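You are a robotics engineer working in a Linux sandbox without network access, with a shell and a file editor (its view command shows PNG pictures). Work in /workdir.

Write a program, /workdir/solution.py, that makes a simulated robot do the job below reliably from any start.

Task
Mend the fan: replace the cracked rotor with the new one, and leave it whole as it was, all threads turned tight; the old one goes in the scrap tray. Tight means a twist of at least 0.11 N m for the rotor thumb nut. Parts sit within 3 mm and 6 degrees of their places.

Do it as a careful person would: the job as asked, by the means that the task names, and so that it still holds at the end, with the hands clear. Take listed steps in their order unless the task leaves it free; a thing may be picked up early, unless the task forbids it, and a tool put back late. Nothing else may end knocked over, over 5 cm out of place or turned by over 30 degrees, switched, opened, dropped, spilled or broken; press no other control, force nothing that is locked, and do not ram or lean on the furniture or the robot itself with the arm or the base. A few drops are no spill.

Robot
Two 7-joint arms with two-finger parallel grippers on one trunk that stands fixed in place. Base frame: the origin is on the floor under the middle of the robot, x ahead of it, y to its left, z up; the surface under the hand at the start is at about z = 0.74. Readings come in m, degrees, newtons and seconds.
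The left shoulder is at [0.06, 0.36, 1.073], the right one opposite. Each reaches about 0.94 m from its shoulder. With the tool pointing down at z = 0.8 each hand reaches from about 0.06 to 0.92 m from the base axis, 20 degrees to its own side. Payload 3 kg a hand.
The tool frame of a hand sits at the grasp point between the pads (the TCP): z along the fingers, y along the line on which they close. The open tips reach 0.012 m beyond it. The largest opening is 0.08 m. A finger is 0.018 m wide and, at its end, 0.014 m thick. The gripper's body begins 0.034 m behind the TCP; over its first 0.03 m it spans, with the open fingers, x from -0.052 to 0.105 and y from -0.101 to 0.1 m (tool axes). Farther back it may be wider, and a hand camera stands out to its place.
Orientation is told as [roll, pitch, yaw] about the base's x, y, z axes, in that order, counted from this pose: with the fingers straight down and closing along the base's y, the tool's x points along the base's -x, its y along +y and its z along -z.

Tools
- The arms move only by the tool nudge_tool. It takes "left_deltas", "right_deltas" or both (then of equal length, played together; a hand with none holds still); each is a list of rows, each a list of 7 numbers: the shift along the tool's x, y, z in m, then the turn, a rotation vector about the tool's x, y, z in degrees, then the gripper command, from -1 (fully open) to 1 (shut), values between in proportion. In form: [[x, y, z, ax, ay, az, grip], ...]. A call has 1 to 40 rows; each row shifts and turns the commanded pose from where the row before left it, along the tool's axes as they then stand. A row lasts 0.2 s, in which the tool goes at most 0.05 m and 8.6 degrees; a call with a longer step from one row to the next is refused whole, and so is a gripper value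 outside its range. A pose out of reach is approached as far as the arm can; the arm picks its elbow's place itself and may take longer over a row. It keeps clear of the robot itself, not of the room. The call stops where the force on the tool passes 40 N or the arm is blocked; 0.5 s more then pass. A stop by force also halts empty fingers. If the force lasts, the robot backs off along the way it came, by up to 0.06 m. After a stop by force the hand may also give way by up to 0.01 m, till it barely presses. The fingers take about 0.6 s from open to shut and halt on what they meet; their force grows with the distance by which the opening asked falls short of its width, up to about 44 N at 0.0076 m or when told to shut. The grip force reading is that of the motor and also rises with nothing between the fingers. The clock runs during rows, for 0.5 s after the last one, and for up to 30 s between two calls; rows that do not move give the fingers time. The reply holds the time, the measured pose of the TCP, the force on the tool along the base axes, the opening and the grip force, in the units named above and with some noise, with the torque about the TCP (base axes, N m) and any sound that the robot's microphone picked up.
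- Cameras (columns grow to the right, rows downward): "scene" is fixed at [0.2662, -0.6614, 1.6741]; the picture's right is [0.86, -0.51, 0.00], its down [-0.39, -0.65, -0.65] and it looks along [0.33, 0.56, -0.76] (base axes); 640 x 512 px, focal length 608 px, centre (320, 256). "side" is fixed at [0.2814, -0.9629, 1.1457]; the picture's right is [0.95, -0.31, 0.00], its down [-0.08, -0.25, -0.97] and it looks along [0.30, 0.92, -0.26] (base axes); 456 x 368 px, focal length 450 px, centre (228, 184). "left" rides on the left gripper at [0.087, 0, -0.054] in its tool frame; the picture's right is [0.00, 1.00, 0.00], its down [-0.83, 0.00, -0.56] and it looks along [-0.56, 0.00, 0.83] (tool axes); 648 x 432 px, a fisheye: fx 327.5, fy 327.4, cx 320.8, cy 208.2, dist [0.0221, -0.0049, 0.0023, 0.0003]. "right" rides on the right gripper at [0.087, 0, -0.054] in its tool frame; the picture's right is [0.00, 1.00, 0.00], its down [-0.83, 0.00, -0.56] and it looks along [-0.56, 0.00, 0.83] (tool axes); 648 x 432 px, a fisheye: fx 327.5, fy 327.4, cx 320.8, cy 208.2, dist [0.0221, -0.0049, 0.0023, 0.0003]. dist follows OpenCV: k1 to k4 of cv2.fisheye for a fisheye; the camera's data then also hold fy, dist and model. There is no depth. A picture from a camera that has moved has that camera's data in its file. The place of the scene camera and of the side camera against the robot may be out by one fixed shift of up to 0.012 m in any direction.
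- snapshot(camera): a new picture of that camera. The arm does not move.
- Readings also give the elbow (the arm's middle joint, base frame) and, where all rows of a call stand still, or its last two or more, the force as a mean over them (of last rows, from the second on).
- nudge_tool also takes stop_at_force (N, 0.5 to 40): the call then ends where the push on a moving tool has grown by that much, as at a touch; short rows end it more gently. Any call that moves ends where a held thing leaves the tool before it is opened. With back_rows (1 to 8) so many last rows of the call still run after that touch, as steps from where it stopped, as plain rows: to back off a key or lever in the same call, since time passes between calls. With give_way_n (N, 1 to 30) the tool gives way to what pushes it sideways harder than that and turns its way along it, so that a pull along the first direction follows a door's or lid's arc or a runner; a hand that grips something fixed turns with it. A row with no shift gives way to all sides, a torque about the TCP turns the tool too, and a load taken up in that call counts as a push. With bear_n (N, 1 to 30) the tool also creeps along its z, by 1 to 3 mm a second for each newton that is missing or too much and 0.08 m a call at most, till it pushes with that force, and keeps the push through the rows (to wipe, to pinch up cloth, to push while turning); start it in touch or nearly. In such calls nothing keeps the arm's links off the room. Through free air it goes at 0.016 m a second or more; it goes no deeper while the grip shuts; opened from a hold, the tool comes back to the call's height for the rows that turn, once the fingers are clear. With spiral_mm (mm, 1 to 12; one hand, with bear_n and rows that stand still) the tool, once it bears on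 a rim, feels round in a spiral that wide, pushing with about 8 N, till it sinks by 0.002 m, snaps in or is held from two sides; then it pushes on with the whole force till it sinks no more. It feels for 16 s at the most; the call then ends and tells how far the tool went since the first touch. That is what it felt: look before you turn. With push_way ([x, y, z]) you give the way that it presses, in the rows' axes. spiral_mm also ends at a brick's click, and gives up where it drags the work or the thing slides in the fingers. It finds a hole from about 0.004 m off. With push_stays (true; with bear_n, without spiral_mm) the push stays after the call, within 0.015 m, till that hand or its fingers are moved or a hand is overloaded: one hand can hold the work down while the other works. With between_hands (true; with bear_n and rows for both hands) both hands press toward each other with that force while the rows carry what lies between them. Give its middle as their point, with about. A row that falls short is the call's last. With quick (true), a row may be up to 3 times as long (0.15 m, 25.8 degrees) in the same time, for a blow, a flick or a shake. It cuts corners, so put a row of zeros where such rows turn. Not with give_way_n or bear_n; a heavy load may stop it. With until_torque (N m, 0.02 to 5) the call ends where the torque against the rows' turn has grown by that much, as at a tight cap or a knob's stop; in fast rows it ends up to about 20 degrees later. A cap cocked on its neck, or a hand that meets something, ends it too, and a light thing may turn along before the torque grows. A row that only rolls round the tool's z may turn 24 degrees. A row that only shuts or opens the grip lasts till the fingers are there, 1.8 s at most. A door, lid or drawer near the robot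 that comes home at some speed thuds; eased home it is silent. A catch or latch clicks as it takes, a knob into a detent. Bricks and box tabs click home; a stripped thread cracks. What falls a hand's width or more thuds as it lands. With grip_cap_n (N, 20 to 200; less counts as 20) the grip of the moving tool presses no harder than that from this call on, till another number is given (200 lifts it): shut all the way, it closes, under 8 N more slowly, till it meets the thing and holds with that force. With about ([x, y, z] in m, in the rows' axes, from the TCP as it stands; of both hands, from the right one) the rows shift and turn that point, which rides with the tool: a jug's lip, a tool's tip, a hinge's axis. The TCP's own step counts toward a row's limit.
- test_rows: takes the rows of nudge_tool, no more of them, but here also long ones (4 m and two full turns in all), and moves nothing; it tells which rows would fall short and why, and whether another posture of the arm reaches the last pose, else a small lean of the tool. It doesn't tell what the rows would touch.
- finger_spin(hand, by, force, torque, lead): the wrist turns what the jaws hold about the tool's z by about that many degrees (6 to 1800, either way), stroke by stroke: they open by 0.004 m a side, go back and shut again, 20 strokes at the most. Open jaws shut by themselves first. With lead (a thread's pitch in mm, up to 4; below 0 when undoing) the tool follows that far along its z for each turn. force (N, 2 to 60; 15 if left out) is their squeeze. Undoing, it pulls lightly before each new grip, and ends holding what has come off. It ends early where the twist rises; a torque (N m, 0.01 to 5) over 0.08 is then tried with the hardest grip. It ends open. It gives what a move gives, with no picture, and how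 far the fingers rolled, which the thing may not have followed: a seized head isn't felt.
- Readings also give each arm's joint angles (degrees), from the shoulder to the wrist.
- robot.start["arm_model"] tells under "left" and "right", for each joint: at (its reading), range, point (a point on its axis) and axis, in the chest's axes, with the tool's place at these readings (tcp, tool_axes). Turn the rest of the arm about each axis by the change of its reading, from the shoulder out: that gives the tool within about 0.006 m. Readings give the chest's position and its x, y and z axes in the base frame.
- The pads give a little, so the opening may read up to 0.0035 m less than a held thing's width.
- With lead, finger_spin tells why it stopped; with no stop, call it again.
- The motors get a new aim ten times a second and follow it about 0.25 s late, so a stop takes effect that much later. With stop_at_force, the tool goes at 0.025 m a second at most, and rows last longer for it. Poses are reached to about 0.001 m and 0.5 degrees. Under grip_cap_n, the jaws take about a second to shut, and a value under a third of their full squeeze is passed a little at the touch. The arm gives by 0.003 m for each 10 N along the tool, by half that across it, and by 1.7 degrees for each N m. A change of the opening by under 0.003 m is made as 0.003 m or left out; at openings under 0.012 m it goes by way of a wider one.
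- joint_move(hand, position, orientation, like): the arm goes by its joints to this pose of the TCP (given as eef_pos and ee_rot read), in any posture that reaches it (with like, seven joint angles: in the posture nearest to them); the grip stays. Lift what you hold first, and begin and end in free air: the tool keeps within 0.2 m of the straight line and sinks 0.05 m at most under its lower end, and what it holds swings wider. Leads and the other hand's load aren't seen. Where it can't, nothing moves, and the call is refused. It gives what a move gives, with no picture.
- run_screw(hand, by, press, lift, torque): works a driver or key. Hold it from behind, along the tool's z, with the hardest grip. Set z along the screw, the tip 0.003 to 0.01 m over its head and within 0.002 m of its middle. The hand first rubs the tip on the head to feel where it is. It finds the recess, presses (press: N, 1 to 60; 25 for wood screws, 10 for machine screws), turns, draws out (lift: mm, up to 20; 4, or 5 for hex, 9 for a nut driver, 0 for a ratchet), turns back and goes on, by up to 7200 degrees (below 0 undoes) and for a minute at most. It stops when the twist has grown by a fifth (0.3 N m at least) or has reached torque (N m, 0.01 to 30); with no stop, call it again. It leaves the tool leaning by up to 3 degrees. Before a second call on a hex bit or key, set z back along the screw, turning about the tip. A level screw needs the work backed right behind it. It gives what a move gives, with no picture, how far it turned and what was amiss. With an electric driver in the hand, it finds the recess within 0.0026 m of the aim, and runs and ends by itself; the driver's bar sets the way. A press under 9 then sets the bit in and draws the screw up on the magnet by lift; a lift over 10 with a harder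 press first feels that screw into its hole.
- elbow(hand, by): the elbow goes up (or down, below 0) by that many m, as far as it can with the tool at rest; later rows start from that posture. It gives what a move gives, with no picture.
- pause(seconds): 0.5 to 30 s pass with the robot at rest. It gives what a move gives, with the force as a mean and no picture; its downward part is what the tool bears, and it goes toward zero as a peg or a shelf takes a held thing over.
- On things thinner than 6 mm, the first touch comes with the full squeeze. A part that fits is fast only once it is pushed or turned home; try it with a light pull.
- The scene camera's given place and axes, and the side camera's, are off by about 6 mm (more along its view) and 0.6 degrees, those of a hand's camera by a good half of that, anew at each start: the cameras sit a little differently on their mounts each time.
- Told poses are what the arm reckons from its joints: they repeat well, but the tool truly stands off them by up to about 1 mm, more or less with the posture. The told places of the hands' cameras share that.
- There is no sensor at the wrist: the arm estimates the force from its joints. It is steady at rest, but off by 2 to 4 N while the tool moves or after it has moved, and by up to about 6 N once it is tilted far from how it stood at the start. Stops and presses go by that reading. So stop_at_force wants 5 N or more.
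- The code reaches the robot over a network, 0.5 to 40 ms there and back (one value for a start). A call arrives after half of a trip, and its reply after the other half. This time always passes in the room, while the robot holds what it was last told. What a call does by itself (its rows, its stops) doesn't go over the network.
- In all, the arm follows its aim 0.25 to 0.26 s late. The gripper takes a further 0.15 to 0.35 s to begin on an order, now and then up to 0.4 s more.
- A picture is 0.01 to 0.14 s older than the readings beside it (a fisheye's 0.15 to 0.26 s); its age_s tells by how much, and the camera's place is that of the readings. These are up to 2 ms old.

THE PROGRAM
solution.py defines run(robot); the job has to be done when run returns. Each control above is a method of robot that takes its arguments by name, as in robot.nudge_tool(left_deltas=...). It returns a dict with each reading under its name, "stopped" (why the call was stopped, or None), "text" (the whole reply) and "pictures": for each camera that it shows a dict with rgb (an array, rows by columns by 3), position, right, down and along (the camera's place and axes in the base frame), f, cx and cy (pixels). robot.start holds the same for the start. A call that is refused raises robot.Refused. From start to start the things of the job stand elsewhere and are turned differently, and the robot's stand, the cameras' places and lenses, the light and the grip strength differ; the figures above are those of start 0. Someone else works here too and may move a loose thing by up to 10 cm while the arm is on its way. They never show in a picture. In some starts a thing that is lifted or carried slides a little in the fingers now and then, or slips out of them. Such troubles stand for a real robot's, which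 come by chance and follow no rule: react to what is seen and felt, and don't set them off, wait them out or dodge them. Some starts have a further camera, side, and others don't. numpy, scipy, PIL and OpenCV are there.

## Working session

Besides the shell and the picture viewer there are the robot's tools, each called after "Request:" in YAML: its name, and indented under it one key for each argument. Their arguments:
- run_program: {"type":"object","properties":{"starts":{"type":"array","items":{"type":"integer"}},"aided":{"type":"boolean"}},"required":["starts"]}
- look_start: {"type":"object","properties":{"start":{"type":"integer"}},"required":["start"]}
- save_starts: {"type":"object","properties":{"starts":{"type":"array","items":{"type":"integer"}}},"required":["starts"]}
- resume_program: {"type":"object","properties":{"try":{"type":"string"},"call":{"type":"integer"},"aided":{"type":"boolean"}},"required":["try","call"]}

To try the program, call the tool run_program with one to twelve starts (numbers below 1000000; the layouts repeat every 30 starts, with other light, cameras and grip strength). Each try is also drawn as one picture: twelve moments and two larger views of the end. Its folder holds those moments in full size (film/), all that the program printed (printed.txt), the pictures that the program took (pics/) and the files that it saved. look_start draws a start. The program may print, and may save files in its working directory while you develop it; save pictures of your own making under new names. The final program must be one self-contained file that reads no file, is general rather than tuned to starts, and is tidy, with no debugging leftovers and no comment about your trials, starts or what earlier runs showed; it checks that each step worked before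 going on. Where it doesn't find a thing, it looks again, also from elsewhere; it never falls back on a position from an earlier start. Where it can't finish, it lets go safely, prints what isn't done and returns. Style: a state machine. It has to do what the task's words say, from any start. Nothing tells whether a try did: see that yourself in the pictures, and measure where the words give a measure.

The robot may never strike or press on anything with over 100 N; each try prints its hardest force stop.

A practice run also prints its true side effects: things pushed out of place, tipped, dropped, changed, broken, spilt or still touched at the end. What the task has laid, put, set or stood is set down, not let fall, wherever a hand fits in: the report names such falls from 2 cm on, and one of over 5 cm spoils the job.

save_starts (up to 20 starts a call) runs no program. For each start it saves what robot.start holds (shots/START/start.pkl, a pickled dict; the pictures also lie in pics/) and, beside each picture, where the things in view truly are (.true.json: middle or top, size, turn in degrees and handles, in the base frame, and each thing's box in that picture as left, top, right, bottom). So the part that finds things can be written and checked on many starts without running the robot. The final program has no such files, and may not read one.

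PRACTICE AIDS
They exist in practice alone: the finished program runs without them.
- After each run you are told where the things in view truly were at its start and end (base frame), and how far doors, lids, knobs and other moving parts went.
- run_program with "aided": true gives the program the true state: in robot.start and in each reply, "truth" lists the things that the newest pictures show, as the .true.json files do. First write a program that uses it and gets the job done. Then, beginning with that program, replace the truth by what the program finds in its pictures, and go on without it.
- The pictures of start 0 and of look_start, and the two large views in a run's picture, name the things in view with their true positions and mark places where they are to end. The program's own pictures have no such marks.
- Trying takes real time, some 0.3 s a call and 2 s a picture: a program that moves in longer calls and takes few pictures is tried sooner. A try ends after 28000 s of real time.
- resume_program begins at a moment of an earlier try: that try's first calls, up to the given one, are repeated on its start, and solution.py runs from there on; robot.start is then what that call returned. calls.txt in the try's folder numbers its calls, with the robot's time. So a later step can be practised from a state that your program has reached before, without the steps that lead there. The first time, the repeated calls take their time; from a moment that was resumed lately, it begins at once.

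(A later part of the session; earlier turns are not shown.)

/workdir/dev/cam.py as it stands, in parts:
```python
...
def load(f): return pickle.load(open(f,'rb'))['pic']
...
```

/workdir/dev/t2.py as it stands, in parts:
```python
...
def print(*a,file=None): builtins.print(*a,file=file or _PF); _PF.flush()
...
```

```bash
cd /workdir && cat src/p6_job.py dev/log.py
```

```text
# ---------------------------------------------------------------- the state machine

class State(Enum):
    SURVEY = "look the table over"
    PULL_CLIPS = "pull the clips off"
    LIFT_GUARD = "lift the guard off"
    UNDO_NUT = "undo the thumb nut"
    SCRAP_ROTOR = "lay the cracked rotor in the scrap tray"
    FIT_ROTOR = "put the new rotor on"
    FIT_NUT = "screw the thumb nut on"
    TIGHTEN_NUT = "tighten the thumb nut"
    FIT_GUARD = "put the guard on"
    FIT_CLIPS = "push the clips on"
    CHECK = "check the work"
    RECOVER = "put things in order"
    FINISH = "take the hands away"


TRIES = 5  # of one step


class Job(Fitter):
    """Has one method for each state. Each checks its work, and raises Trouble if that isn't right."""

    def __init__(self, robot):
        super().__init__(robot)
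        self.todo = [state for state in State if state not in (State.RECOVER, State.FINISH)]
        self.snapped = []  # clips that are home again
        self.in_work = None  # the part whose place is in doubt if there is trouble

    def run(self):
        state, failures = State.SURVEY, Counter()
        while state is not State.FINISH:
            try:
                getattr(self, state.name.lower())()
                if state in self.todo:
                    self.todo.remove(state)
                self.in_work = None
                state = self.todo[0] if self.todo else State.FINISH
            except Trouble as trouble:
                print(f"Trouble trying to {state.value}: {trouble}.")
                failures[self.todo[0]] += 1
                state = State.RECOVER if failures[self.todo[0]] < TRIES else State.FINISH
        self.finish()

    def survey(self):
        self.find_fan()
        for hand in self.hands[::-1]:
            for view in self.tour([hand], stops=2):
                for thing in (self.new, self.tray):
                    thing.pose = thing.pose or next(iter(self.anywhere(view, thing)), None)
        for hand in self.hands:
            self.calibrate(hand)
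        for thing in (self.new, self.tray):
            thing.hand = self.hands[0]
            if not thing.pose:
                self.locate(thing)
            thing.hand = min(self.hands, key=lambda hand: gap(hand.shoulder, thing.pose.p))
            self.bench.account_for(thing)
        self.old.hand = self.tray.hand
        self.guard.hand = self.nut.hand = self.other(self.tray.hand)

    def remove(self, part):
        if part.seated:
            self.in_work = part
            self.take_off(part)
            self.put_aside(part.hand)
            self.free_hands()

    def pull_clips(self):
        for clip in self.clips:
            self.remove(clip)

    def lift_guard(self):
        self.remove(self.guard)

    def undo_nut(self):
        self.remove(self.nut)

    def scrap_rotor(self):
        hand, tray = self.old.hand, self.tray
        self.locate(tray)
        self.in_work = self.old
        self.take(self.old)
        for _ in range(3):
            before = tray.pose
            tray.pose = self.nearby(self.look(hand, upright(before.p, TABLE + 0.22)), tray, before) or before
            if tray.pose is not before and gap(tray.pose.p, before.p) < 0.01:
                break
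        else:
            raise Trouble("the scrap tray can't be measured")
        self.travel(hand, self.hover(hand, upright(tray.pose.p, TABLE + self.old.grasp)))
        self.regard(hand)
        if not self.set_down(hand, TABLE + TRAY_FLOOR) or not self.rotor_is_scrapped():
            raise Trouble("the cracked rotor doesn't lie in the tray")

    def rotor_is_scrapped(self):
        self.locate(self.tray)
        floor = upright(self.tray.pose.p, TABLE + TRAY_FLOOR, self.old.pose.yaw)
        pose = self.nearby(self.look(self.tray.hand), self.old, floor)
        self.old.pose = pose or self.old.pose
        return pose is not None and np.abs(self.tray.pose.inverse().place(pose.p)[:2]).max() < 0.03

    def fit_rotor(self):
        hand = self.new.hand
        self.in_work = self.new
        self.take(self.new)
        self.offer(hand)
        self.leave_on_fan(hand)
        self.check_seat(self.look(hand), self.new)

    def fit_nut(self):
        hand = self.nut.hand
        self.in_work = self.nut
        self.take(self.nut)
        self.offer(hand, rest=0.0095)
        height = self.nut.entry
        for _ in range(7):
            stopped = "rose to the torque" in self.spin_nut(hand, 720, torque=0.16)
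            before, height = height, self.centre_on_nut(hand)
            if stopped and height < 0.002:
                return
            if height > before - 0.0003 and height > 0.002:
                break
        raise Trouble("the thumb nut doesn't run down its thread")

    def tighten_nut(self):
        """Turns the nut on till it drags the whole fan round on the table, which takes more twist than is asked."""
        hand = self.nut.hand
        if gap(hand.pose.p, self.nut.pose.p) > 0.005 or hand.pose.p[2] > self.nut.pose.p[2] + 0.03:
            self.see_fan(hand)
            if not self.straddle(hand, self.nut, self.nut.pose.raised(self.nut.grasp)):
                raise Trouble("the thumb nut can't be gripped")
        for _ in range(4):
            self.centre_on_nut(hand)
            start = self.nut.pose.raised(self.nut.grasp)
            hand.settle(start * upright((0, 0), 0, 16))
            hand.jaws(0)
            self.fan_stays(self.look(hand))
            yaw = self.fan.pose.yaw
            for _ in range(10):
                hand.move(hand.pose * upright((0, 0), 0, -4))
                if self.fan_stays(self.look(hand)) and wrap(yaw - self.fan.pose.yaw) > 1:
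                    self.withdraw(hand)
                    return
            hand.let_go()
        raise Trouble("the thumb nut doesn't get tight")

    def fit_guard(self):
        hand = self.guard.hand
        self.in_work = self.guard
        self.take(self.guard)
        self.offer(hand)
        self.leave_on_fan(hand)
        self.check_seat(self.look(hand), self.guard)

    def fit_clips(self):
        for clip in self.clips:
            if clip not in self.snapped:
                self.fit_clip(clip, clip.hand, self.other(clip.hand))
                self.snapped.append(clip)

    def fit_clip(self, clip, hand, holder):
        self.in_work = clip
        self.take(clip)
        self.travel(hand, self.beside_pin(clip))
        if holder.opening:
            self.steady(holder)
        hand.sounds.clear()
        self.offer(hand)
        for _ in range(24):
            if "snap" not in hand.sounds and hand.push < 36:
                hand.rise(-0.0015)
        self.leave_on_fan(hand)
        view = self.look(hand)
        hand.move(self.beside_pin(clip))
        self.withdraw(holder)
        if "snap" not in hand.sounds:
            raise Trouble(f"the {clip.name} hasn't snapped home")
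        self.check_seat(view, clip)

    def check_seat(self, view, part):
        seat = self.fan.pose * part.seat
        swing = (1, 1, 5) if part.period else (0, 0, 0)
        pose, support = fit(part.shape, seat if not part.period else part.pose, [view], (0.001, 0.001, 0.002), swing)
        off = seat.inverse() * pose
        if support < part.least or np.linalg.norm(off.p) > 0.003 or off.tilt > 3 or (part is self.guard and abs(off.yaw) > 2):
            raise Trouble(f"the {part.name} doesn't sit right")
        part.pose = pose if part is self.new else seat

    def check(self):
        view = self.see_fan(self.guard.hand)
        for part in (self.guard, *self.clips):
            self.check_seat(view, part)
        if not self.rotor_is_scrapped():
            self.todo.insert(0, State.SCRAP_ROTOR)
            raise Trouble("the cracked rotor is no longer in the tray")

    def free_hands(self):
        """Sets down what the hands carry and lets go of what they hold."""
        for hand in sorted(self.hands, key=lambda hand: hand.load is None):
            if hand.lost_load:
                hand.load.pose = upright(hand.pose.p, TABLE, (hand.pose * hand.held).yaw)
                hand.load = None
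                hand.jaws(0.05)
            elif hand.load:
                self.carry_off(hand)
            elif not hand.opening:
                self.withdraw(hand)

    def carry_off(self, hand):
        if gap(hand.pose.p, self.fan.pose.p) < self.fan.radius:
            hand.move(hand.pose.at_height(max(hand.pose.p[2], RIM + 0.045 + hand.depth(hand.pose))), 0.004)
            if hand.load in self.clips:
                hand.move(self.beside_pin(hand.load))
        self.put_aside(hand)

    def recover(self):
        for hand in self.hands:
            hand.call("pause", seconds=0.5)
        part = self.in_work
        near_fan = part and gap(part.hand.pose.p, self.fan.pose.p) < self.fan.radius + 0.03
        self.free_hands()
        for hand in self.hands:
            if hand.pose.p[2] < RIM + 0.07:
                hand.rise(0.05)
        if part and not ((part.seated or near_fan) and self.find_on_fan(part)):
            self.make_ready(part)

    def finish(self):
        for step in (self.free_hands, *(partial(self.park, hand) for hand in self.hands)):
            try:
                step()
            except Trouble as trouble:
                print(f"Trouble trying to {State.FINISH.value}: {trouble}.")
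        if self.todo:
            print("Not done: " + "; ".join(state.value for state in self.todo) + ".")
        else:
            print("The fan is mended.")


def run(robot):
    Job(robot).run()

import json as _json, time as _time, traceback as _tb, builtins as _bi
class _Log:
    def __init__(s,r):
        s.r=r; s.start={k:v for k,v in r.start.items() if k!='truth'}; s.Refused=r.Refused; s.n=0; s.f=open('log.txt','w'); s.j=open('log.jsonl','w'); s.stack=[]; s.T={}; s.clips=[]; s.t=0; s.pics=0; s.dump('start',{},r.start)
    def dump(s,name,a,rep):
        d={k:v for k,v in rep.items() if k not in('pictures','text','arm_model')}; d.update(n=s.n,call=name,args=a,tag='snap '+'/'.join(s.stack))
        s.j.write(_json.dumps(d,default=lambda o:np.asarray(o).tolist())+'\n'); s.j.flush(); s.t=rep.get('time_s',s.t)
        for t in rep.get('truth') or []: s.T[t['name']]=t
        s.clips=[t for t in rep.get('truth') or [] if t['name']=='guard clip'] or s.clips
    def say(s,*a): _bi.print(*a,file=s.f); s.f.flush()
    def __getattr__(s,name):
        def call(**k):
            s.n+=1
            hs=[h for h in('left','right') if h+'_deltas' in k or k.get('hand')==h]
            a={x:(v if not x.endswith('deltas') else (len(v),np.round(np.sum(v,0)[:6],4).tolist(),round(v[-1][6],2))) for x,v in k.items()}
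            s.pics+=name=='snapshot'
            s.say('>',s.n,name[:5],*[f'{x[:5]}={v}' for x,v in a.items()],f'pic{s.pics}' if name=='snapshot' else '')
            rep=getattr(s.r,name)(**k)
            s.dump(name,a,rep)
            if name!='snapshot':
                for h in hs:
                    if h+'_eef_pos' in rep: s.say('>   t',rep['time_s'],h[0],rep[h+'_eef_pos'],rep[h+'_ee_rot'],'F',rep[h+'_wrist_force'],'Mz',rep[h+'_moment'][2],'w',rep[h+'_gripper_width'],'j7',rep[h+'_joint angles'][6])
                for l in rep['text'].split('\n'):
                    if not l.startswith(('left_','right_','chest','time_s','left joints','right joints','stops so','truth')): s.say('!',s.n,l[:230])
            return {k:v for k,v in rep.items() if k!='truth'}
        return call
def _true(part):
    name={'fan':'table fan','guard':'fan guard','thumb nut':'rotor thumb nut','scrap tray':'tfan scrap'}.get(part.name,part.name)
    t=min(_LOG.clips,key=lambda t:gap(t['centre'],part.pose.p),default=None) if 'clip' in name else _LOG.T.get(name)
    if t is None: return None
    c=np.array(t.get('centre',t.get('top')),float)
    if name.endswith(' rotor'): a=math.radians(t['yaw']); c[:2]-=0.0065*np.array([math.cos(a),math.sin(a)])
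    return c,(RIM if name=='table fan' else t.get('foot_top_z',[TABLE])[0]),t.get('yaw',0)+90,t.get('tilt',0)
def _s(o):
    if isinstance(o,Pose): return f'({o.p[0]:.4f} {o.p[1]:.4f} {o.p[2]:.4f} y{o.yaw:.1f} t{o.tilt:.1f})'
    if isinstance(o,(Part,Hand)): return o.name
    if isinstance(o,View): return 'view'
    if isinstance(o,(tuple,list)): return '['+' '.join(map(_s,o))+']'
    if isinstance(o,(float,np.floating)): return f'{o:.4f}'
    return str(o)[-60:].replace('\n','|')
def _err(part,pose=None):
    pose=pose or part.pose
    if pose is None: return ''
    t=_true(part) if part.pose else None
    if t is None: return _s(pose)
    c,z,yaw,tilt=t; m=pose.place(part.middle)
    return f'{_s(pose)} err {(m[0]-c[0])*1e3:.1f} {(m[1]-c[1])*1e3:.1f} {(pose.p[2]-z)*1e3:.1f}'+(f' y{wrap(pose.yaw-yaw,part.period):.1f}' if part.period else '')+(f' truetilt {tilt}' if tilt else '')
_SUP=[]
def _wrapf(name):
    f=globals()[name]
    def g(*a,**k):
        r=f(*a,**k); _SUP.append(r[1]); return r
    globals()[name]=g
_wrapf('fit')
def _wrap(cls,name):
    f=getattr(cls,name)
    def g(self,*a,**k):
        leaf=name in _LEAF; ind=' '*len(_LOG.stack); n0=len(_SUP)
        if not leaf: _LOG.say(f'#{ind}{name}',*map(_s,a),f'[call {_LOG.n} t {_LOG.t}]')
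        _LOG.stack.append(name)
        try: r=f(self,*a,**k)
        except Trouble as e: _LOG.say(f'#{ind}{name} TROUBLE {e}',f'sup {max(_SUP[n0:]):.2f}' if leaf and _SUP[n0:] else ''); raise
        finally: _LOG.stack.pop()
        x=''; parts=[p for p in a if isinstance(p,Part)]
        if name in('confirm','examine','find_on_fan','check_seat'): x=_err(parts[0])
        if name=='nearby' and r: x=_err(parts[0],r)
        if name in('calibrate','aim'): x=_err(self.fan)
        if name=='calibrate': x+=f' mount {np.round(a[0].camera.mount.p*1e3,1)}'
        if name=='centre_on_nut': x=_err(self.nut)
        if name=='regard': h=a[0]; h.load.pose=h.load.pose; P=h.pose*h.held; keep=h.load.pose; h.load.pose=P; x=f'held {np.round(h.held.p*1e3,1)} y{h.held.yaw:.1f} t{h.held.tilt:.1f} '+_err(h.load); h.load.pose=keep
        if leaf or x or r is not None: _LOG.say(f'#{ind}{name}',*([p.name for p in parts] if leaf else []),'->','' if name in('nearby','regard') and r else _s(r),x,f'sup {max(_SUP[n0:]):.2f}' if _SUP[n0:] else '',f'pic{_LOG.pics}')
        return r
    setattr(cls,name,g)
_LEAF={'confirm','nearby','regard','check_seat','anywhere','choose_grasp','choose_place','lower','centre_on_nut','spin_nut','aim'}
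for _c in(Fitter,Job):
    for _n,_f in list(vars(_c).items()):
        if callable(_f) and not _n.startswith('_') and _n not in('run','other','serves','clearance','cross','park','travel','hover','look','tour','fan_as_it_is','place_fan','fan_stays','viewpoints','may_be','grasps','free_places','over_seat','beside_pin','take'): _wrap(_c,_n)
_run=run
def run(robot):
    global _LOG
    _LOG=_Log(robot); t=_time.process_time()
    try: _run(_LOG)
    except Exception: _LOG.say(_tb.format_exc()); _bi.print('EXC',_tb.format_exc()[-600:])
    _bi.print(f'calls {_LOG.n} pics {_LOG.pics} t {_LOG.t} cpu {_time.process_time()-t:.0f}')
```

```bash
cd /workdir && grep -v '^>' runs/020_start17/log.txt | cut -c1-200 | tail -n +250
```

```text
# fetch guard [call 342 t 754.1]
#  make_ready guard [call 342 t 754.1]
#   locate guard [call 342 t 754.1]
#    examine guard (0.6877 0.4907 0.7411 y0.1 t0.4) [call 342 t 754.1]
#     nearby guard ->  (0.6856 0.4904 0.7400 y-0.0 t0.0) err 0.6 -0.6 0.0 y-0.0 sup 0.69 pic76
#    examine -> True (0.6856 0.4904 0.7400 y-0.0 t0.0) err 0.6 -0.6 0.0 y-0.0 sup 0.69 pic76
#   choose_grasp guard -> [left (0.6856 0.4904 0.7990 y-0.0 t0.0) 0]   pic76
#  make_ready -> (0.6856 0.4904 0.7990 y-0.0 t0.0)  sup 0.69 pic76
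#  grasp left guard (0.6856 0.4904 0.7990 y-0.0 t0.0) [call 345 t 759.9]
#   straddle left guard (0.6856 0.4904 0.7990 y-0.0 t0.0) [call 345 t 759.9]
#    confirm guard -> True (0.6853 0.4904 0.7400 y0.4 t0.0) err 0.3 -0.6 0.0 y0.4 sup 0.75 pic77
#    confirm guard -> True (0.6858 0.4905 0.7400 y0.5 t0.0) err 0.8 -0.5 0.0 y0.5 sup 0.64 pic78
#   straddle -> True  sup 0.75 pic78
#   confirm guard -> True (0.6858 0.4903 0.7400 y0.2 t0.0) err 0.8 -0.7 0.0 y0.2 sup 0.40 pic79
#  grasp -> True  sup 0.75 pic79
# offer left [call 354 t 769.9]
#   regard ->  held [  0.4   0.2 -59.1] y-0.1 t0.6 (0.4621 0.0000 0.9230 y-2.6 t0.4) err 0.9 -1.2 1.0 y0.4 sup 0.44 pic80
#   nearby fan ->  (0.4615 -0.0006 0.8830 y-2.4 t0.0) err 0.5 -0.6 0.0 y0.6 sup 0.34 pic80
#  aim -> True (0.4615 -0.0006 0.8830 y-2.4 t0.0) err 0.5 -0.6 0.0 y0.6 sup 0.44 pic80
! 361 stopped in row 7 (left hand): the force on the tool changed by as much as was asked; the commanded pose now lies on the row's line, as far along as the tool got
#  lower -> -0.0003   pic80
# leave_on_fan left [call 361 t 781.7]
#  withdraw left [call 361 t 781.7]
# check_seat guard -> None (0.4615 -0.0006 0.8830 y-2.4 t0.0) err 0.5 -0.6 0.0 y0.6 sup 0.44 pic81
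#fit_clips [call 366 t 786.7]
# fit_clip right clip right left [call 366 t 786.7]
#  fetch right clip [call 366 t 786.7]
#   make_ready right clip [call 366 t 786.7]
#    locate right clip [call 366 t 786.7]
#     examine right clip (0.5403 -0.4603 0.7407 y30.7 t0.4) [call 366 t 786.7]
#     examine -> True (0.5414 -0.4598 0.7388 y30.7 t0.0) err 1.4 -0.8 -1.2 sup 0.99 pic83
#    choose_grasp right clip -> [right (0.5414 -0.4598 0.7548 y30.7 t0.0) 0]   pic83
#   make_ready -> (0.5414 -0.4598 0.7548 y30.7 t0.0)  sup 0.99 pic83
#   grasp right right clip (0.5414 -0.4598 0.7548 y30.7 t0.0) [call 373 t 796.7]
#    straddle right right clip (0.5414 -0.4598 0.7548 y30.7 t0.0) [call 373 t 796.7]
#     confirm right clip -> True (0.5414 -0.4598 0.7388 y30.7 t0.0) err 1.4 -0.8 -1.2 sup 1.00 pic84
#     confirm right clip -> True (0.5415 -0.4594 0.7388 y30.7 t0.0) err 1.5 -0.4 -1.2 sup 0.88 pic85
#    straddle -> True  sup 1.00 pic85
#    confirm right clip -> True (0.5421 -0.4604 0.7388 y30.7 t0.0) err 1.1 -0.4 -1.2 sup 0.53 pic86
#   grasp -> True  sup 1.00 pic86
#  steady left [call 384 t 810.6]
#   see_fan left [call 384 t 810.6]
#    nearby fan ->  (0.4613 -0.0005 0.8830 y-2.4 t0.0) err 0.3 -0.5 0.0 y0.6 sup 0.46 pic87
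#   see_fan -> view  sup 0.46 pic87
#   grasp left guard (0.4613 -0.0005 0.9420 y-92.4 t0.0) [call 387 t 815.5]
#    straddle left guard (0.4613 -0.0005 0.9420 y-92.4 t0.0) [call 387 t 815.5]
#     confirm guard -> True (0.4613 -0.0004 0.8830 y-2.1 t0.0) err 0.3 -0.4 0.0 y0.9 sup 0.80 pic88
#     confirm guard -> True (0.4613 -0.0000 0.8830 y-2.1 t0.0) err 0.3 -0.0 0.0 y0.9 sup 0.36 pic89
#    straddle -> True  sup 0.80 pic89
#    confirm guard -> True (0.4620 -0.0002 0.8830 y-2.1 t0.0) err -0.0 -0.2 0.0 y0.9 sup 0.41 pic90
#   grasp -> True  sup 0.80 pic90
#  offer right [call 400 t 830.7]
#    regard ->  held [  0.3  -1.  -16.2] y0.0 t0.0 (0.4569 -0.1187 0.9242 y87.7 t0.1) err 0.8 1.3 -1.8 sup 0.57 pic91
#   aim -> True (0.4620 -0.0001 0.8830 y-2.4 t0.0) err 1.0 -0.1 0.0 y0.6 sup 0.57 pic91
! 407 stopped in row 5 (right hand): the force on the tool changed by as much as was asked; the commanded pose now lies on the row's line, as far along as the tool got
#    regard ->  held [  0.3  -0.8 -16.4] y-0.0 t0.0 (0.4571 -0.1174 0.8939 y87.7 t0.2) err 1.0 0.6 -2.1 truetilt 1 sup 0.50 pic92
! 410 stopped in row 3 (right hand): the force on the tool changed by as much as was asked; the commanded pose now lies on the row's line, as far along as the tool got
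#   lower -> -0.0004  sup 0.50 pic92
! 413 heard: snap
#  leave_on_fan right [call 413 t 844.5]
#   withdraw right [call 413 t 844.5]
#  withdraw left [call 420 t 851.8]
#  check_seat right clip -> None (0.4571 -0.1180 0.8870 y87.6 t0.0) err 1.1 -0.0 0.0 sup 1.00 pic93
# fit_clip left clip left right [call 425 t 857.2]
#  fetch left clip [call 425 t 857.2]
#   make_ready left clip [call 425 t 857.2]
#    locate left clip [call 425 t 857.2]
#     examine left clip (0.6603 0.1880 0.7405 y-89.8 t0.1) [call 425 t 857.2]
! 427 right hand out of reach, approached as far as the arm can: row 1
#     examine -> True (0.6614 0.1875 0.7386 y-89.8 t0.0) err 1.4 -0.5 -1.4 sup 0.95 pic95
#    choose_grasp left clip -> [left (0.6614 0.1875 0.7546 y-89.8 t0.0) 0]   pic95
#   make_ready -> (0.6614 0.1875 0.7546 y-89.8 t0.0)  sup 0.95 pic95
#   grasp left left clip (0.6614 0.1875 0.7546 y-89.8 t0.0) [call 434 t 869.3]
#    straddle left left clip (0.6614 0.1875 0.7546 y-89.8 t0.0) [call 434 t 869.3]
#     confirm left clip -> True (0.6608 0.1878 0.7386 y-89.8 t0.0) err 0.8 -0.2 -1.4 sup 0.92 pic96
#     confirm left clip -> True (0.6606 0.1875 0.7386 y-89.8 t0.0) err 0.6 -0.5 -1.4 sup 0.68 pic97
#    straddle -> True  sup 0.92 pic97
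#    confirm left clip -> True (0.6606 0.1875 0.7386 y-89.8 t0.0) err 0.6 -0.5 -1.4 sup 0.43 pic98
#   grasp -> True  sup 0.92 pic98
#  steady right [call 445 t 883.5]
#   see_fan right [call 445 t 883.5]
#    nearby fan ->  (0.4629 -0.0010 0.8830 y-2.6 t0.0) err 1.9 -1.0 0.0 y-0.6 sup 0.48 pic99
#   see_fan -> view  sup 0.48 pic99
#   grasp right guard (0.4636 -0.0007 0.9420 y87.7 t0.0) [call 448 t 888.4]
#    straddle right guard (0.4636 -0.0007 0.9420 y87.7 t0.0) [call 448 t 888.4]
#     confirm guard -> True (0.4628 -0.0009 0.8830 y-2.0 t0.0) err 0.8 -0.9 0.0 y1.0 sup 0.75 pic100
#     confirm guard -> True (0.4626 -0.0003 0.8830 y-2.2 t0.0) err 0.6 -0.3 0.0 y0.8 sup 0.62 pic101
#    straddle -> True  sup 0.75 pic101
#    confirm guard -> True (0.4627 -0.0002 0.8830 y-1.9 t0.0) err 0.7 -0.2 0.0 y1.1 sup 0.56 pic102
#   grasp -> True  sup 0.75 pic102
#  offer left [call 461 t 903.5]
#    regard ->  held [ -0.4   0.  -16. ] y-0.0 t0.0 (0.4693 0.1176 0.9244 y-92.5 t0.0) err 0.3 -1.4 -0.6 sup 0.52 pic103
#   aim -> True (0.4630 -0.0011 0.8830 y-2.6 t0.0) err 1.0 -1.1 0.0 y-0.6 sup 0.52 pic103
! 470 stopped in row 6 (left hand): the force on the tool changed by as much as was asked; the commanded pose now lies on the row's line, as far along as the tool got
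#   lower -> 0.0012   pic103
! 477 heard: snap
#  leave_on_fan left [call 477 t 920.1]
#   withdraw left [call 477 t 920.1]
#  withdraw right [call 484 t 926.6]
#  check_seat left clip -> None (0.4683 0.1168 0.8870 y-92.6 t0.0) err 1.3 -1.2 0.0 sup 0.78 pic104
#check [call 489 t 932.0]
# see_fan left [call 489 t 932.0]
#  nearby fan ->  (0.4626 -0.0006 0.8830 y-2.3 t0.0) err 0.6 -0.6 0.0 y0.7 sup 0.46 pic105
# see_fan -> view  sup 0.46 pic105
# check_seat guard -> None (0.4626 -0.0006 0.8830 y-2.3 t0.0) err -0.4 -0.6 0.0 y0.7 sup 0.38 pic105
# check_seat right clip -> None (0.4579 -0.1185 0.8870 y87.7 t0.0) err 0.9 -0.5 0.0 sup 0.90 pic105
# check_seat left clip -> None (0.4674 0.1173 0.8870 y-92.3 t0.0) err 0.4 -0.7 0.0 sup 1.00 pic105
# rotor_is_scrapped [call 493 t 940.6]
#  locate scrap tray [call 493 t 940.6]
#   examine scrap tray (0.4423 -0.2749 0.7400 y6.8 t0.0) [call 493 t 940.6]
! 495 left hand out of reach, approached as far as the arm can: row 1
#    nearby scrap tray ->  (0.4420 -0.2749 0.7400 y6.7 t0.0) err -2.0 0.1 0.0 y0.7 sup 0.57 pic106
#   examine -> True (0.4420 -0.2749 0.7400 y6.7 t0.0) err -2.0 0.1 0.0 y0.7 sup 0.57 pic106
#  nearby cracked rotor ->  (0.4446 -0.2770 0.7440 y-6.4 t0.0) err 0.8 -0.5 0.0 y0.6 sup 0.67 pic107
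# rotor_is_scrapped -> True  sup 0.67 pic107
#finish [call 500 t 951.5]
# free_hands [call 500 t 951.5]
```

View /workdir/runs/020_start17/film.png

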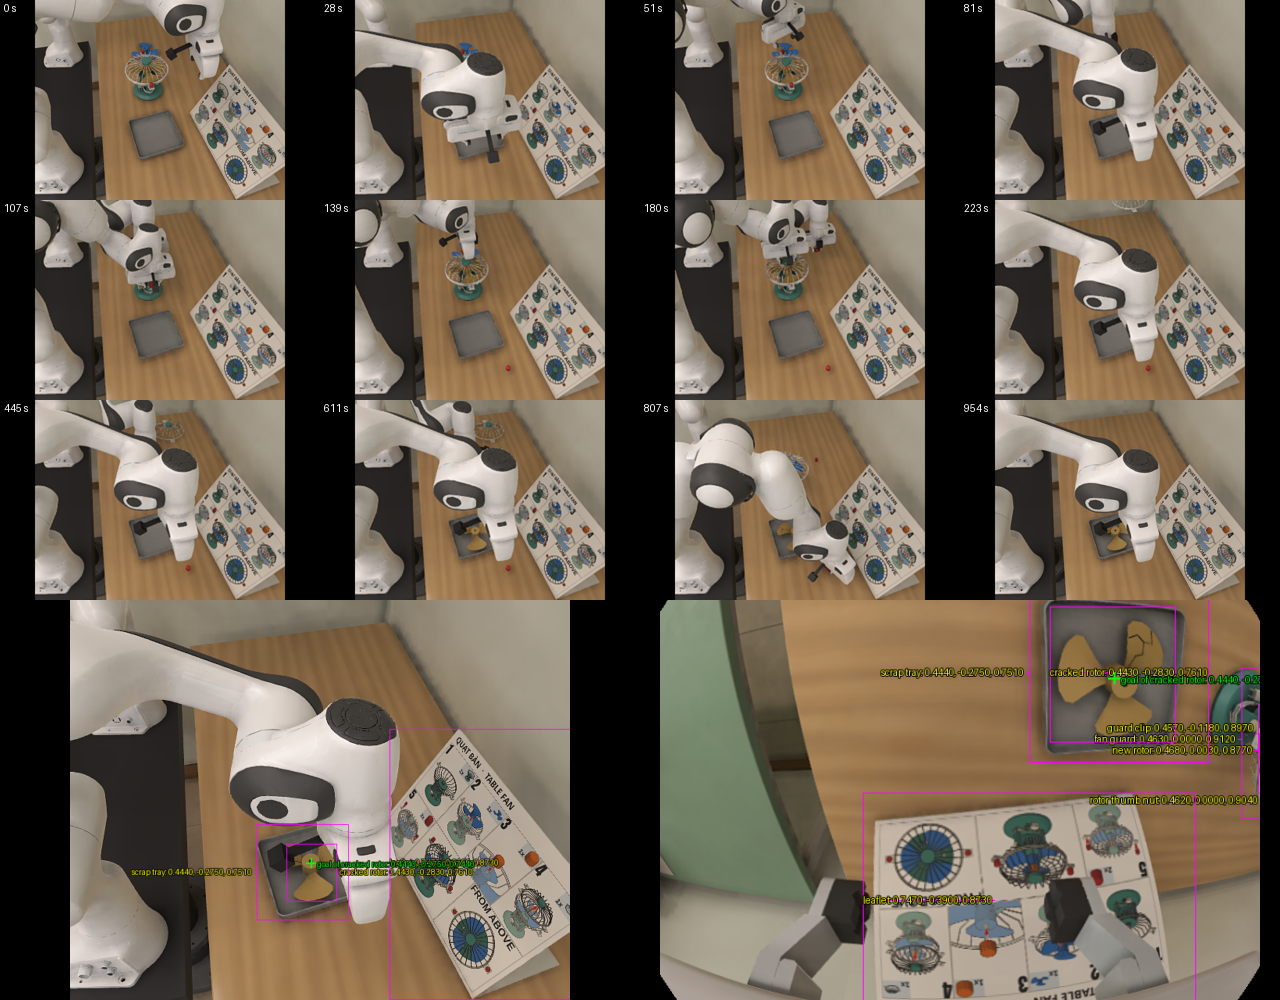

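```bash
cd /workdir && grep -n -A3 -E '^> (10|141|171|180) ' runs/020_start17/log.txt | cut -c1-200; awk '/^> 106 /,/^> 141 /' runs/020_start17/log.txt | grep -v '^#' | cut -c1-190; python - <<'E'
import json
for l in open('/workdir/runs/020_start17/log.jsonl'):
    d=json.loads(l)
    if d['n'] in (80,83,86,106,110,121,123,125,127,129,135,139,400,405,461,465):
        print(d['n'],d['call'],*[ (h,d.get(h+'_elbow'),d.get(h+'_joint angles')) for h in('left','right')])
E
cat runs/020_start17/printed.txt; ls runs/020_start17 runs/020_start17/film
```

```text
22:> 10 elbow hand=left by=0.3 
23->   t 16.1 l [0.4342, 0.4767, 1.0611] [0.0, 0.1, -90.0] F [-0.6, 1.3, -1.3] Mz 0.02 w 0.08 j7 -100.9
24-! 10 left hand out of reach, approached as far as the arm can: row 1
25-> 11 nudge left_=(2, [0.0, 0.0, 0.0, 0.0, 0.0, 0.0], -1.0) 
--
327:> 141 elbow hand=left by=0.3 
328->   t 180.8 l [0.6609, 0.1891, 0.826] [0.0, -0.1, -89.8] F [0.6, 0.8, 0.2] Mz -0.08 w 0.0172 j7 -51.3
329-! 141 left hand out of reach, approached as far as the arm can: row 1
330-> 142 nudge left_=(2, [0.0, 0.0, 0.0, 0.0, 0.0, 0.0], 1.0) 
--
406:> 171 elbow hand=left by=0.3 
407->   t 223.4 l [0.69, 0.4893, 1.0092] [0.2, -0.2, -0.4] F [0.2, 0.9, -1.3] Mz -0.08 w 0.0424 j7 -7.8
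408-! 171 left hand out of reach, approached as far as the arm can: row 1
409-> 172 nudge left_=(5, [0.0003, 0.0004, 0.1404, 0.1998, 0.2002, -0.0997], 1.0) 
--
435:> 180 elbow hand=left by=0.3 
436->   t 239.5 l [0.4652, -0.0007, 0.9589] [0.0, 0.2, 0.3] F [0.1, 1.5, 0.1] Mz -0.04 w 0.0644 j7 57.8
437-! 180 left hand out of reach, approached as far as the arm can: row 1
438-> 181 nudge left_=(2, [0.0, 0.0, 0.0, 0.0, 0.0, 0.0], -0.61) 
> 106 nudge left_=(4, [0.0, 0.0, -0.05, 0.0, 0.0, 0.0], -0.61) 
>   t 130.1 l [0.4604, 0.0, 0.9909] [0.0, 0.0, -89.7] F [0.1, 0.7, 0.2] Mz -0.1 w 0.0644 j7 -44.3
> 107 nudge left_=(17, [0.3182, 0.2917, -0.0691, 0.0, 0.0, -89.7], -0.61) 
>   t 134.1 l [0.4602, 0.4786, 1.0605] [-0.1, 0.2, 0.0] F [1.1, 1.2, -0.1] Mz 0.18 w 0.0644 j7 -22.5
> 108 nudge right=(4, [0.0, 0.0007, -0.0971, 0.0, 0.0, 0.0], 0.02) 
>   t 135.4 r [0.5396, -0.4594, 0.9031] [0.3, 0.0, 30.7] F [0.0, -1.5, 0.9] Mz -0.05 w 0.0392 j7 -43.8
> 109 nudge right=(16, [-0.0528, 0.4569, -0.0836, 0.3, -0.0799, 30.5015], 0.02) 
>   t 139.3 r [0.4615, -0.0006, 0.9871] [-0.4, -0.1, 0.0] F [-0.4, -0.4, 0.2] Mz -0.16 w 0.0392 j7 43.7
> 110 nudge right=(2, [0.0, 0.0, 0.0, 0.0, 0.0, 0.0], 0.02) 
>   t 140.2 r [0.4615, -0.0007, 0.9873] [-0.3, -0.1, 0.0] F [-0.2, -0.8, 0.6] Mz -0.17 w 0.0392 j7 43.6
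> 111 snaps camer=right pic24
> 112 nudge right=(12, [0.0002, 0.0007, 0.0003, -0.3782, -0.1361, -90.1318], -0.6) 
>   t 143.7 r [0.4615, 0.0003, 0.9874] [0.1, -0.2, 90.2] F [-0.4, 0.6, 0.1] Mz -0.11 w 0.064 j7 -46.7
> 113 nudge right=(2, [0.0, 0.0, 0.0, 0.0, 0.0, 0.0], -0.6) 
>   t 144.6 r [0.4613, 0.0, 0.9872] [0.1, -0.2, 89.9] F [-0.2, 0.5, 0.0] Mz -0.09 w 0.064 j7 -46.5
> 114 snaps camer=right pic25
> 115 nudge right=(12, [0.0006, 0.0003, 0.0452, 0.0995, 0.2002, -0.2602], -0.6) stop_=6 
>   t 147.6 r [0.4609, -0.0003, 0.9419] [0.1, -0.2, 90.4] F [1.0, 0.4, 1.2] Mz -0.21 w 0.064 j7 -45.0
> 116 nudge right=(2, [0.0, 0.0, 0.0, 0.0, 0.0, 0.0], -0.6) 
>   t 148.5 r [0.4609, -0.0003, 0.9417] [0.1, -0.2, 90.4] F [1.0, 0.3, 1.3] Mz -0.22 w 0.064 j7 -45.0
> 117 snaps camer=right pic26
> 118 nudge right=(1, [0.0007, 0.0001, -0.0, 0.1, 0.2, 0.0259], -0.6) 
>   t 149.3 r [0.461, -0.0012, 0.9417] [-0.2, 0.3, 90.4] F [0.2, 0.6, 1.2] Mz -0.2 w 0.064 j7 -44.5
> 119 nudge right=(1, [0.0, 0.0, 0.0, 0.0, 0.0, 0.0], 1.0) 
>   t 150.9 r [0.4609, -0.001, 0.9417] [-0.2, 0.3, 90.4] F [0.3, 0.2, 1.3] Mz -0.18 w 0.0424 j7 -44.4
> 120 nudge right=(2, [0.0, 0.0, 0.0, 0.0, 0.0, 0.0], 1.0) 
>   t 151.8 r [0.4609, -0.001, 0.9417] [-0.2, 0.3, 90.4] F [0.2, 0.2, 1.3] Mz -0.19 w 0.0424 j7 -44.4
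> 121 snaps camer=right pic27
> 122 nudge right=(8, [0.0, 0.0, 0.0, 0.0, 0.0, 0.0], 1.0) bear_=24 push_=True 
>   t 154.0 r [0.4612, -0.0007, 0.9415] [-0.4, 0.1, 90.4] F [-4.7, -2.9, 22.1] Mz -0.25 w 0.0424 j7 -44.3
> 123 nudge left_=(12, [-0.1503, -0.1701, 0.1132, -0.1562, -0.1997, 89.4788], -0.61) 
>   t 157.0 l [0.4623, 0.2266, 0.9472] [0.3, 0.0, -89.5] F [-1.3, 1.0, -1.6] Mz 0.08 w 0.0644 j7 -75.9
> 124 nudge left_=(1, [0.0, 0.0001, -0.02, 0.0, 0.0, 0.0], 0.03) 
>   t 158.2 l [0.4619, 0.2269, 0.9677] [0.4, 0.0, -89.5] F [-1.3, 0.1, -1.2] Mz -0.03 w 0.0392 j7 -76.7
> 125 nudge left_=(4, [-0.1098, -0.0023, 0.0005, 0.4, -0.0006, 0.179], 0.03) 
>   t 161.0 l [0.4612, 0.1175, 0.9668] [-0.2, -0.2, -89.4] F [-0.4, 1.2, -1.2] Mz -0.01 w 0.0392 j7 -59.1
! 125 the left forearm leant on something, up to 4 N
> 126 nudge left_=(1, [-0.0004, -0.0007, 0.0188, -0.1995, 0.2005, 0.2787], 0.03) 
>   t 162.5 l [0.4606, 0.1174, 0.9478] [-0.1, 0.3, -89.8] F [-0.8, 0.7, -1.6] Mz 0.06 w 0.0392 j7 -57.4
> 127 nudge left_=(2, [0.0, 0.0, 0.0, 0.0, 0.0, 0.0], 0.03) 
>   t 164.2 l [0.4602, 0.1172, 0.9481] [-0.1, 0.3, -89.7] F [-0.5, 0.4, -1.8] Mz 0.02 w 0.0392 j7 -57.3
! 127 the left forearm leant on something, up to 5 N
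> 128 snaps camer=left pic28
> 129 nudge left_=(12, [0.0003, 0.0008, 0.0451, -0.0999, -0.3, -0.0207], 0.03) stop_=6 
>   t 168.9 l [0.4614, 0.1162, 0.9026] [-0.1, -0.1, -89.8] F [-0.4, -0.9, 0.7] Mz 0.09 w 0.0392 j7 -38.7
! 129 the left forearm leant on something, up to 6 N
> 130 nudge left_=(2, [0.0, 0.0, 0.0, 0.0, 0.0, 0.0], 0.03) 
>   t 169.8 l [0.4614, 0.1164, 0.9026] [-0.1, -0.1, -89.8] F [-0.4, -0.9, 0.6] Mz 0.06 w 0.0392 j7 -38.7
> 131 snaps camer=left pic29
> 132 nudge left_=(1, [0.0009, -0.0001, -0.0, -0.1001, 0.0999, -0.1211], 0.03) 
>   t 170.6 l [0.4612, 0.1173, 0.9027] [0.4, -0.2, -89.8] F [-0.1, -1.1, 0.9] Mz 0.05 w 0.0392 j7 -38.7
> 133 nudge left_=(1, [-0.0, 0.0001, 0.0001, 0.3998, 0.2004, -0.1203], 0.03) 
>   t 171.3 l [0.4608, 0.117, 0.9019] [-0.1, -0.1, -89.9] F [0.2, -0.1, 0.1] Mz 0.12 w 0.0392 j7 -38.7
> 134 nudge left_=(1, [0.0003, 0.0005, -0.0007, -0.1002, 0.0998, -0.2211], 0.03) 
>   t 172.0 l [0.4616, 0.1174, 0.9032] [0.0, 0.3, -89.4] F [0.0, 0.5, -0.6] Mz -0.04 w 0.0392 j7 -38.3
> 135 nudge left_=(1, [0.0, 0.0, 0.0, 0.0, 0.0, 0.0], 1.0) 
>   t 173.1 l [0.4615, 0.1184, 0.9033] [0.0, 0.2, -89.5] F [-2.4, 1.1, 0.0] Mz -0.01 w 0.0172 j7 -38.4
> 136 nudge left_=(2, [0.0, 0.0, 0.0, 0.0, 0.0, 0.0], 1.0) 
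>   t 174.1 l [0.4616, 0.1184, 0.9033] [0.0, 0.2, -89.5] F [-2.3, 1.2, 0.0] Mz -0.03 w 0.0172 j7 -38.5
> 137 snaps camer=left pic30
> 138 nudge left_=(7, [0.0001, 0.0, -0.027, 0.0, 0.0, 0.0], 1.0) 
>   t 176.1 l [0.4619, 0.1178, 0.93] [0.0, 0.2, -89.4] F [-0.4, 0.3, -1.2] Mz -0.06 w 0.0172 j7 -40.8
! 138 heard: pop
> 139 nudge left_=(4, [0.1093, -0.0011, -0.0168, -0.0005, -0.2, 0.279], 1.0) 
>   t 177.6 l [0.4593, 0.2277, 0.9478] [0.0, 0.1, -89.9] F [-0.5, 2.6, -1.0] Mz -0.05 w 0.0172 j7 -44.6
> 140 nudge left_=(8, [-0.0382, 0.2006, 0.1215, -0.0, -0.1, 0.0], 1.0) 
>   t 179.7 l [0.6601, 0.1886, 0.8255] [0.1, 0.1, -90.0] F [0.2, -0.2, -0.3] Mz -0.11 w 0.0172 j7 -43.9
> 141 elbow hand=left by=0.3 
80 nudge_tool ('left', [0.184, 0.305, 1.3699], [-0.2, 11.7, 42.5, 128.1, -11.1, 43.7, -40.0]) ('right', [0.084, -0.346, 1.3981], [12.1, -10.0, 6.2, 151.0, 1.5, 38.6, -73.6])
83 nudge_tool ('left', [0.184, 0.305, 1.3699], [-0.2, 11.7, 42.5, 128.1, -11.2, 43.7, -40.0]) ('right', [0.117, -0.3221, 1.392], [17.4, -2.5, 13.6, 141.8, 0.8, 40.8, -59.6])
86 nudge_tool ('left', [0.184, 0.305, 1.3699], [-0.2, 11.8, 42.5, 128.1, -11.2, 43.6, -40.0]) ('right', [0.147, -0.3132, 1.3842], [17.3, 3.1, 13.4, 143.3, -1.0, 33.6, -58.8])
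106 nudge_tool ('left', [0.1499, 0.3049, 1.3821], [-1.5, 5.4, 43.9, 126.2, -4.9, 49.9, -44.3]) ('right', [0.2452, -0.3862, 1.341], [-5.7, 20.4, -5.3, 138.4, 5.7, 21.7, -46.7])
110 nudge_tool ('left', [0.0319, 0.3131, 1.395], [-33.8, -22.8, 16.4, 143.2, 7.2, 59.2, -22.5]) ('right', [0.1449, -0.295, 1.3822], [21.8, 4.6, 20.3, 126.3, -2.5, 49.5, 43.6])
121 snapshot ('left', None, None) ('right', None, None)
123 nudge_tool ('left', [0.079, 0.3279, 1.3971], [-4.8, -10.6, 23.8, 150.3, 6.5, 39.3, -75.9]) ('right', [0.1691, -0.289, 1.373], [18.7, 9.3, 23.3, 128.6, -5.8, 42.8, -44.4])
125 nudge_tool ('left', [0.1079, 0.3289, 1.3949], [26.0, -4.6, 5.1, 140.9, 1.0, 43.8, -59.1]) ('right', [0.1691, -0.289, 1.373], [18.7, 9.3, 23.3, 128.5, -5.8, 42.8, -44.5])
127 nudge_tool ('left', [0.1209, 0.328, 1.392], [48.0, -2.7, -16.8, 141.8, -1.5, 41.0, -57.3]) ('right', [0.1691, -0.289, 1.373], [18.7, 9.3, 23.3, 128.5, -5.8, 42.8, -44.5])
129 nudge_tool ('left', [0.195, 0.3891, 1.369], [132.2, -17.3, -103.3, 141.8, -28.0, 37.6, -38.7]) ('right', [0.1691, -0.2891, 1.372], [18.7, 9.4, 23.3, 128.4, -5.8, 42.8, -44.5])
135 nudge_tool ('left', [0.193, 0.3879, 1.3698], [131.8, -16.9, -102.9, 141.9, -27.9, 37.8, -38.4]) ('right', [0.1691, -0.288, 1.3721], [18.7, 9.4, 23.3, 128.4, -5.8, 42.8, -44.4])
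139 nudge_tool ('left', [0.132, 0.4881, 1.365], [87.2, -27.9, -71.0, 148.5, -36.9, 47.7, -44.6]) ('right', [0.1691, -0.288, 1.3721], [18.7, 9.4, 23.3, 128.4, -5.7, 42.8, -44.5])
400 nudge_tool ('left', [0.1699, 0.2899, 1.3719], [17.2, 9.6, 24.9, 128.3, -6.2, 42.8, -46.0]) ('right', [0.0722, -0.3351, 1.3979], [1.9, -11.8, 17.3, 151.9, 5.2, 39.6, -72.5])
405 snapshot ('left', None, None) ('right', None, None)
461 nudge_tool ('left', [0.09, 0.3361, 1.397], [1.6, -8.6, 16.4, 148.6, 3.9, 39.8, -77.6]) ('right', [0.161, -0.2799, 1.373], [33.0, 8.7, 8.9, 128.6, -2.0, 42.1, -44.4])
465 nudge_tool ('left', [0.161, 0.3749, 1.383], [117.9, -11.7, -88.0, 140.4, -17.7, 41.4, -49.0]) ('right', [0.1609, -0.279, 1.373], [33.0, 8.8, 8.9, 128.6, -2.0, 42.0, -44.5])
The fan is mended.
calls 501 pics 107 t 954.0 cpu 22
runs/020_start17:
calls.txt
film
film.png
log.jsonl
log.txt
pics
printed.txt
solution.py

runs/020_start17/film:
00_0s.png
01_28s.png
02_51s.png
03_81s.png
04_107s.png
05_139s.png
06_180s.png
07_223s.png
08_445s.png
09_611s.png
10_807s.png
11_954s.png
```

```bash
cd /workdir && grep -c leant runs/*/log.txt runs/*/calls.txt 2>/dev/null | grep -v ':0'; grep -h leant runs/*/log.txt | cut -c1-150 | head -30; python - <<'E'
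import pickle
s=pickle.load(open('/workdir/shots/17/start.pkl','rb'))
for h in('left','right'):
    m=s['arm_model'][h]
    print(h,{k:(v if k!='x' else 0) for k,v in m.items()})
E
```

```text
runs/017_start23/log.txt:2
runs/017_start7/log.txt:2
runs/018_start17/log.txt:1
runs/020_start17/log.txt:3
    ! the right forearm leant on something, up to 7 N
    ! the right forearm leant on something, up to 6 N
    ! the right forearm leant on something, up to 20 N
    ! the right forearm leant on something, up to 6 N
    ! the right forearm leant on something, up to 8 N
! 125 the left forearm leant on something, up to 4 N
! 127 the left forearm leant on something, up to 5 N
! 129 the left forearm leant on something, up to 6 N
left {'at': [10.84, -5.81, 4.99, 122.02, 0.68, 63.72, 15.53], 'range': [[-164.0, 164.0], [-99.0, 99.0], [-164.0, 164.0], [6.0, 174.0], [-164.0, 164.0], [-33.0, 179.0], [-209.0, 119.0]], 'point': [[0.06, 0.36, 0.0], [0.06, 0.36, 0.0], [0.0286, 0.366, 0.3144], [0.1075, 0.3436, 0.3227], [0.4743, 0.2406, 0.227], [0.4743, 0.2406, 0.227], [0.5591, 0.2169, 0.1201]], 'axis': [[0.0, 0.0, -1.0], [0.1881, 0.9821, 0.0], [0.0994, -0.019, -0.9949], [0.2725, 0.9621, 0.0088], [-0.8641, 0.2407, 0.442], [0.2674, 0.9636, -0.0019], [-0.0004, 0.0021, 1.0]], 'slides': [False, False, False, False, False, False, False], 'tcp': [0.5592, 0.2166, 0.0201], 'tool_axes': [[-1.0, -0.0003, -0.0004], [-0.0003, 1.0, -0.0021], [0.0004, -0.0021, -1.0]]}
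right {'at': [5.29, -1.84, 4.69, 114.92, 0.14, 66.91, 9.86], 'range': [[-164.0, 164.0], [-99.0, 99.0], [-164.0, 164.0], [6.0, 174.0], [-164.0, 164.0], [-33.0, 179.0], [-209.0, 119.0]], 'point': [[0.06, -0.36, 0.0], [0.06, -0.36, 0.0], [0.0499, -0.3609, 0.3158], [0.1311, -0.3466, 0.3185], [0.5109, -0.28, 0.2438], [0.5109, -0.28, 0.2438], [0.5976, -0.2649, 0.1368]], 'axis': [[0.0, 0.0, 1.0], [-0.0921, 0.9957, 0.0], [-0.032, -0.003, 0.9995], [-0.1733, 0.9849, -0.0026], [0.9062, 0.1584, -0.3921], [-0.1723, 0.985, -0.0004], [0.0002, -0.0003, -1.0]], 'slides': [False, False, False, False, False, False, False], 'tcp': [0.5976, -0.2649, 0.0368], 'tool_axes': [[-1.0, -0.0011, -0.0002], [-0.0011, 1.0, -0.0003], [0.0002, -0.0003, -1.0]]}
```

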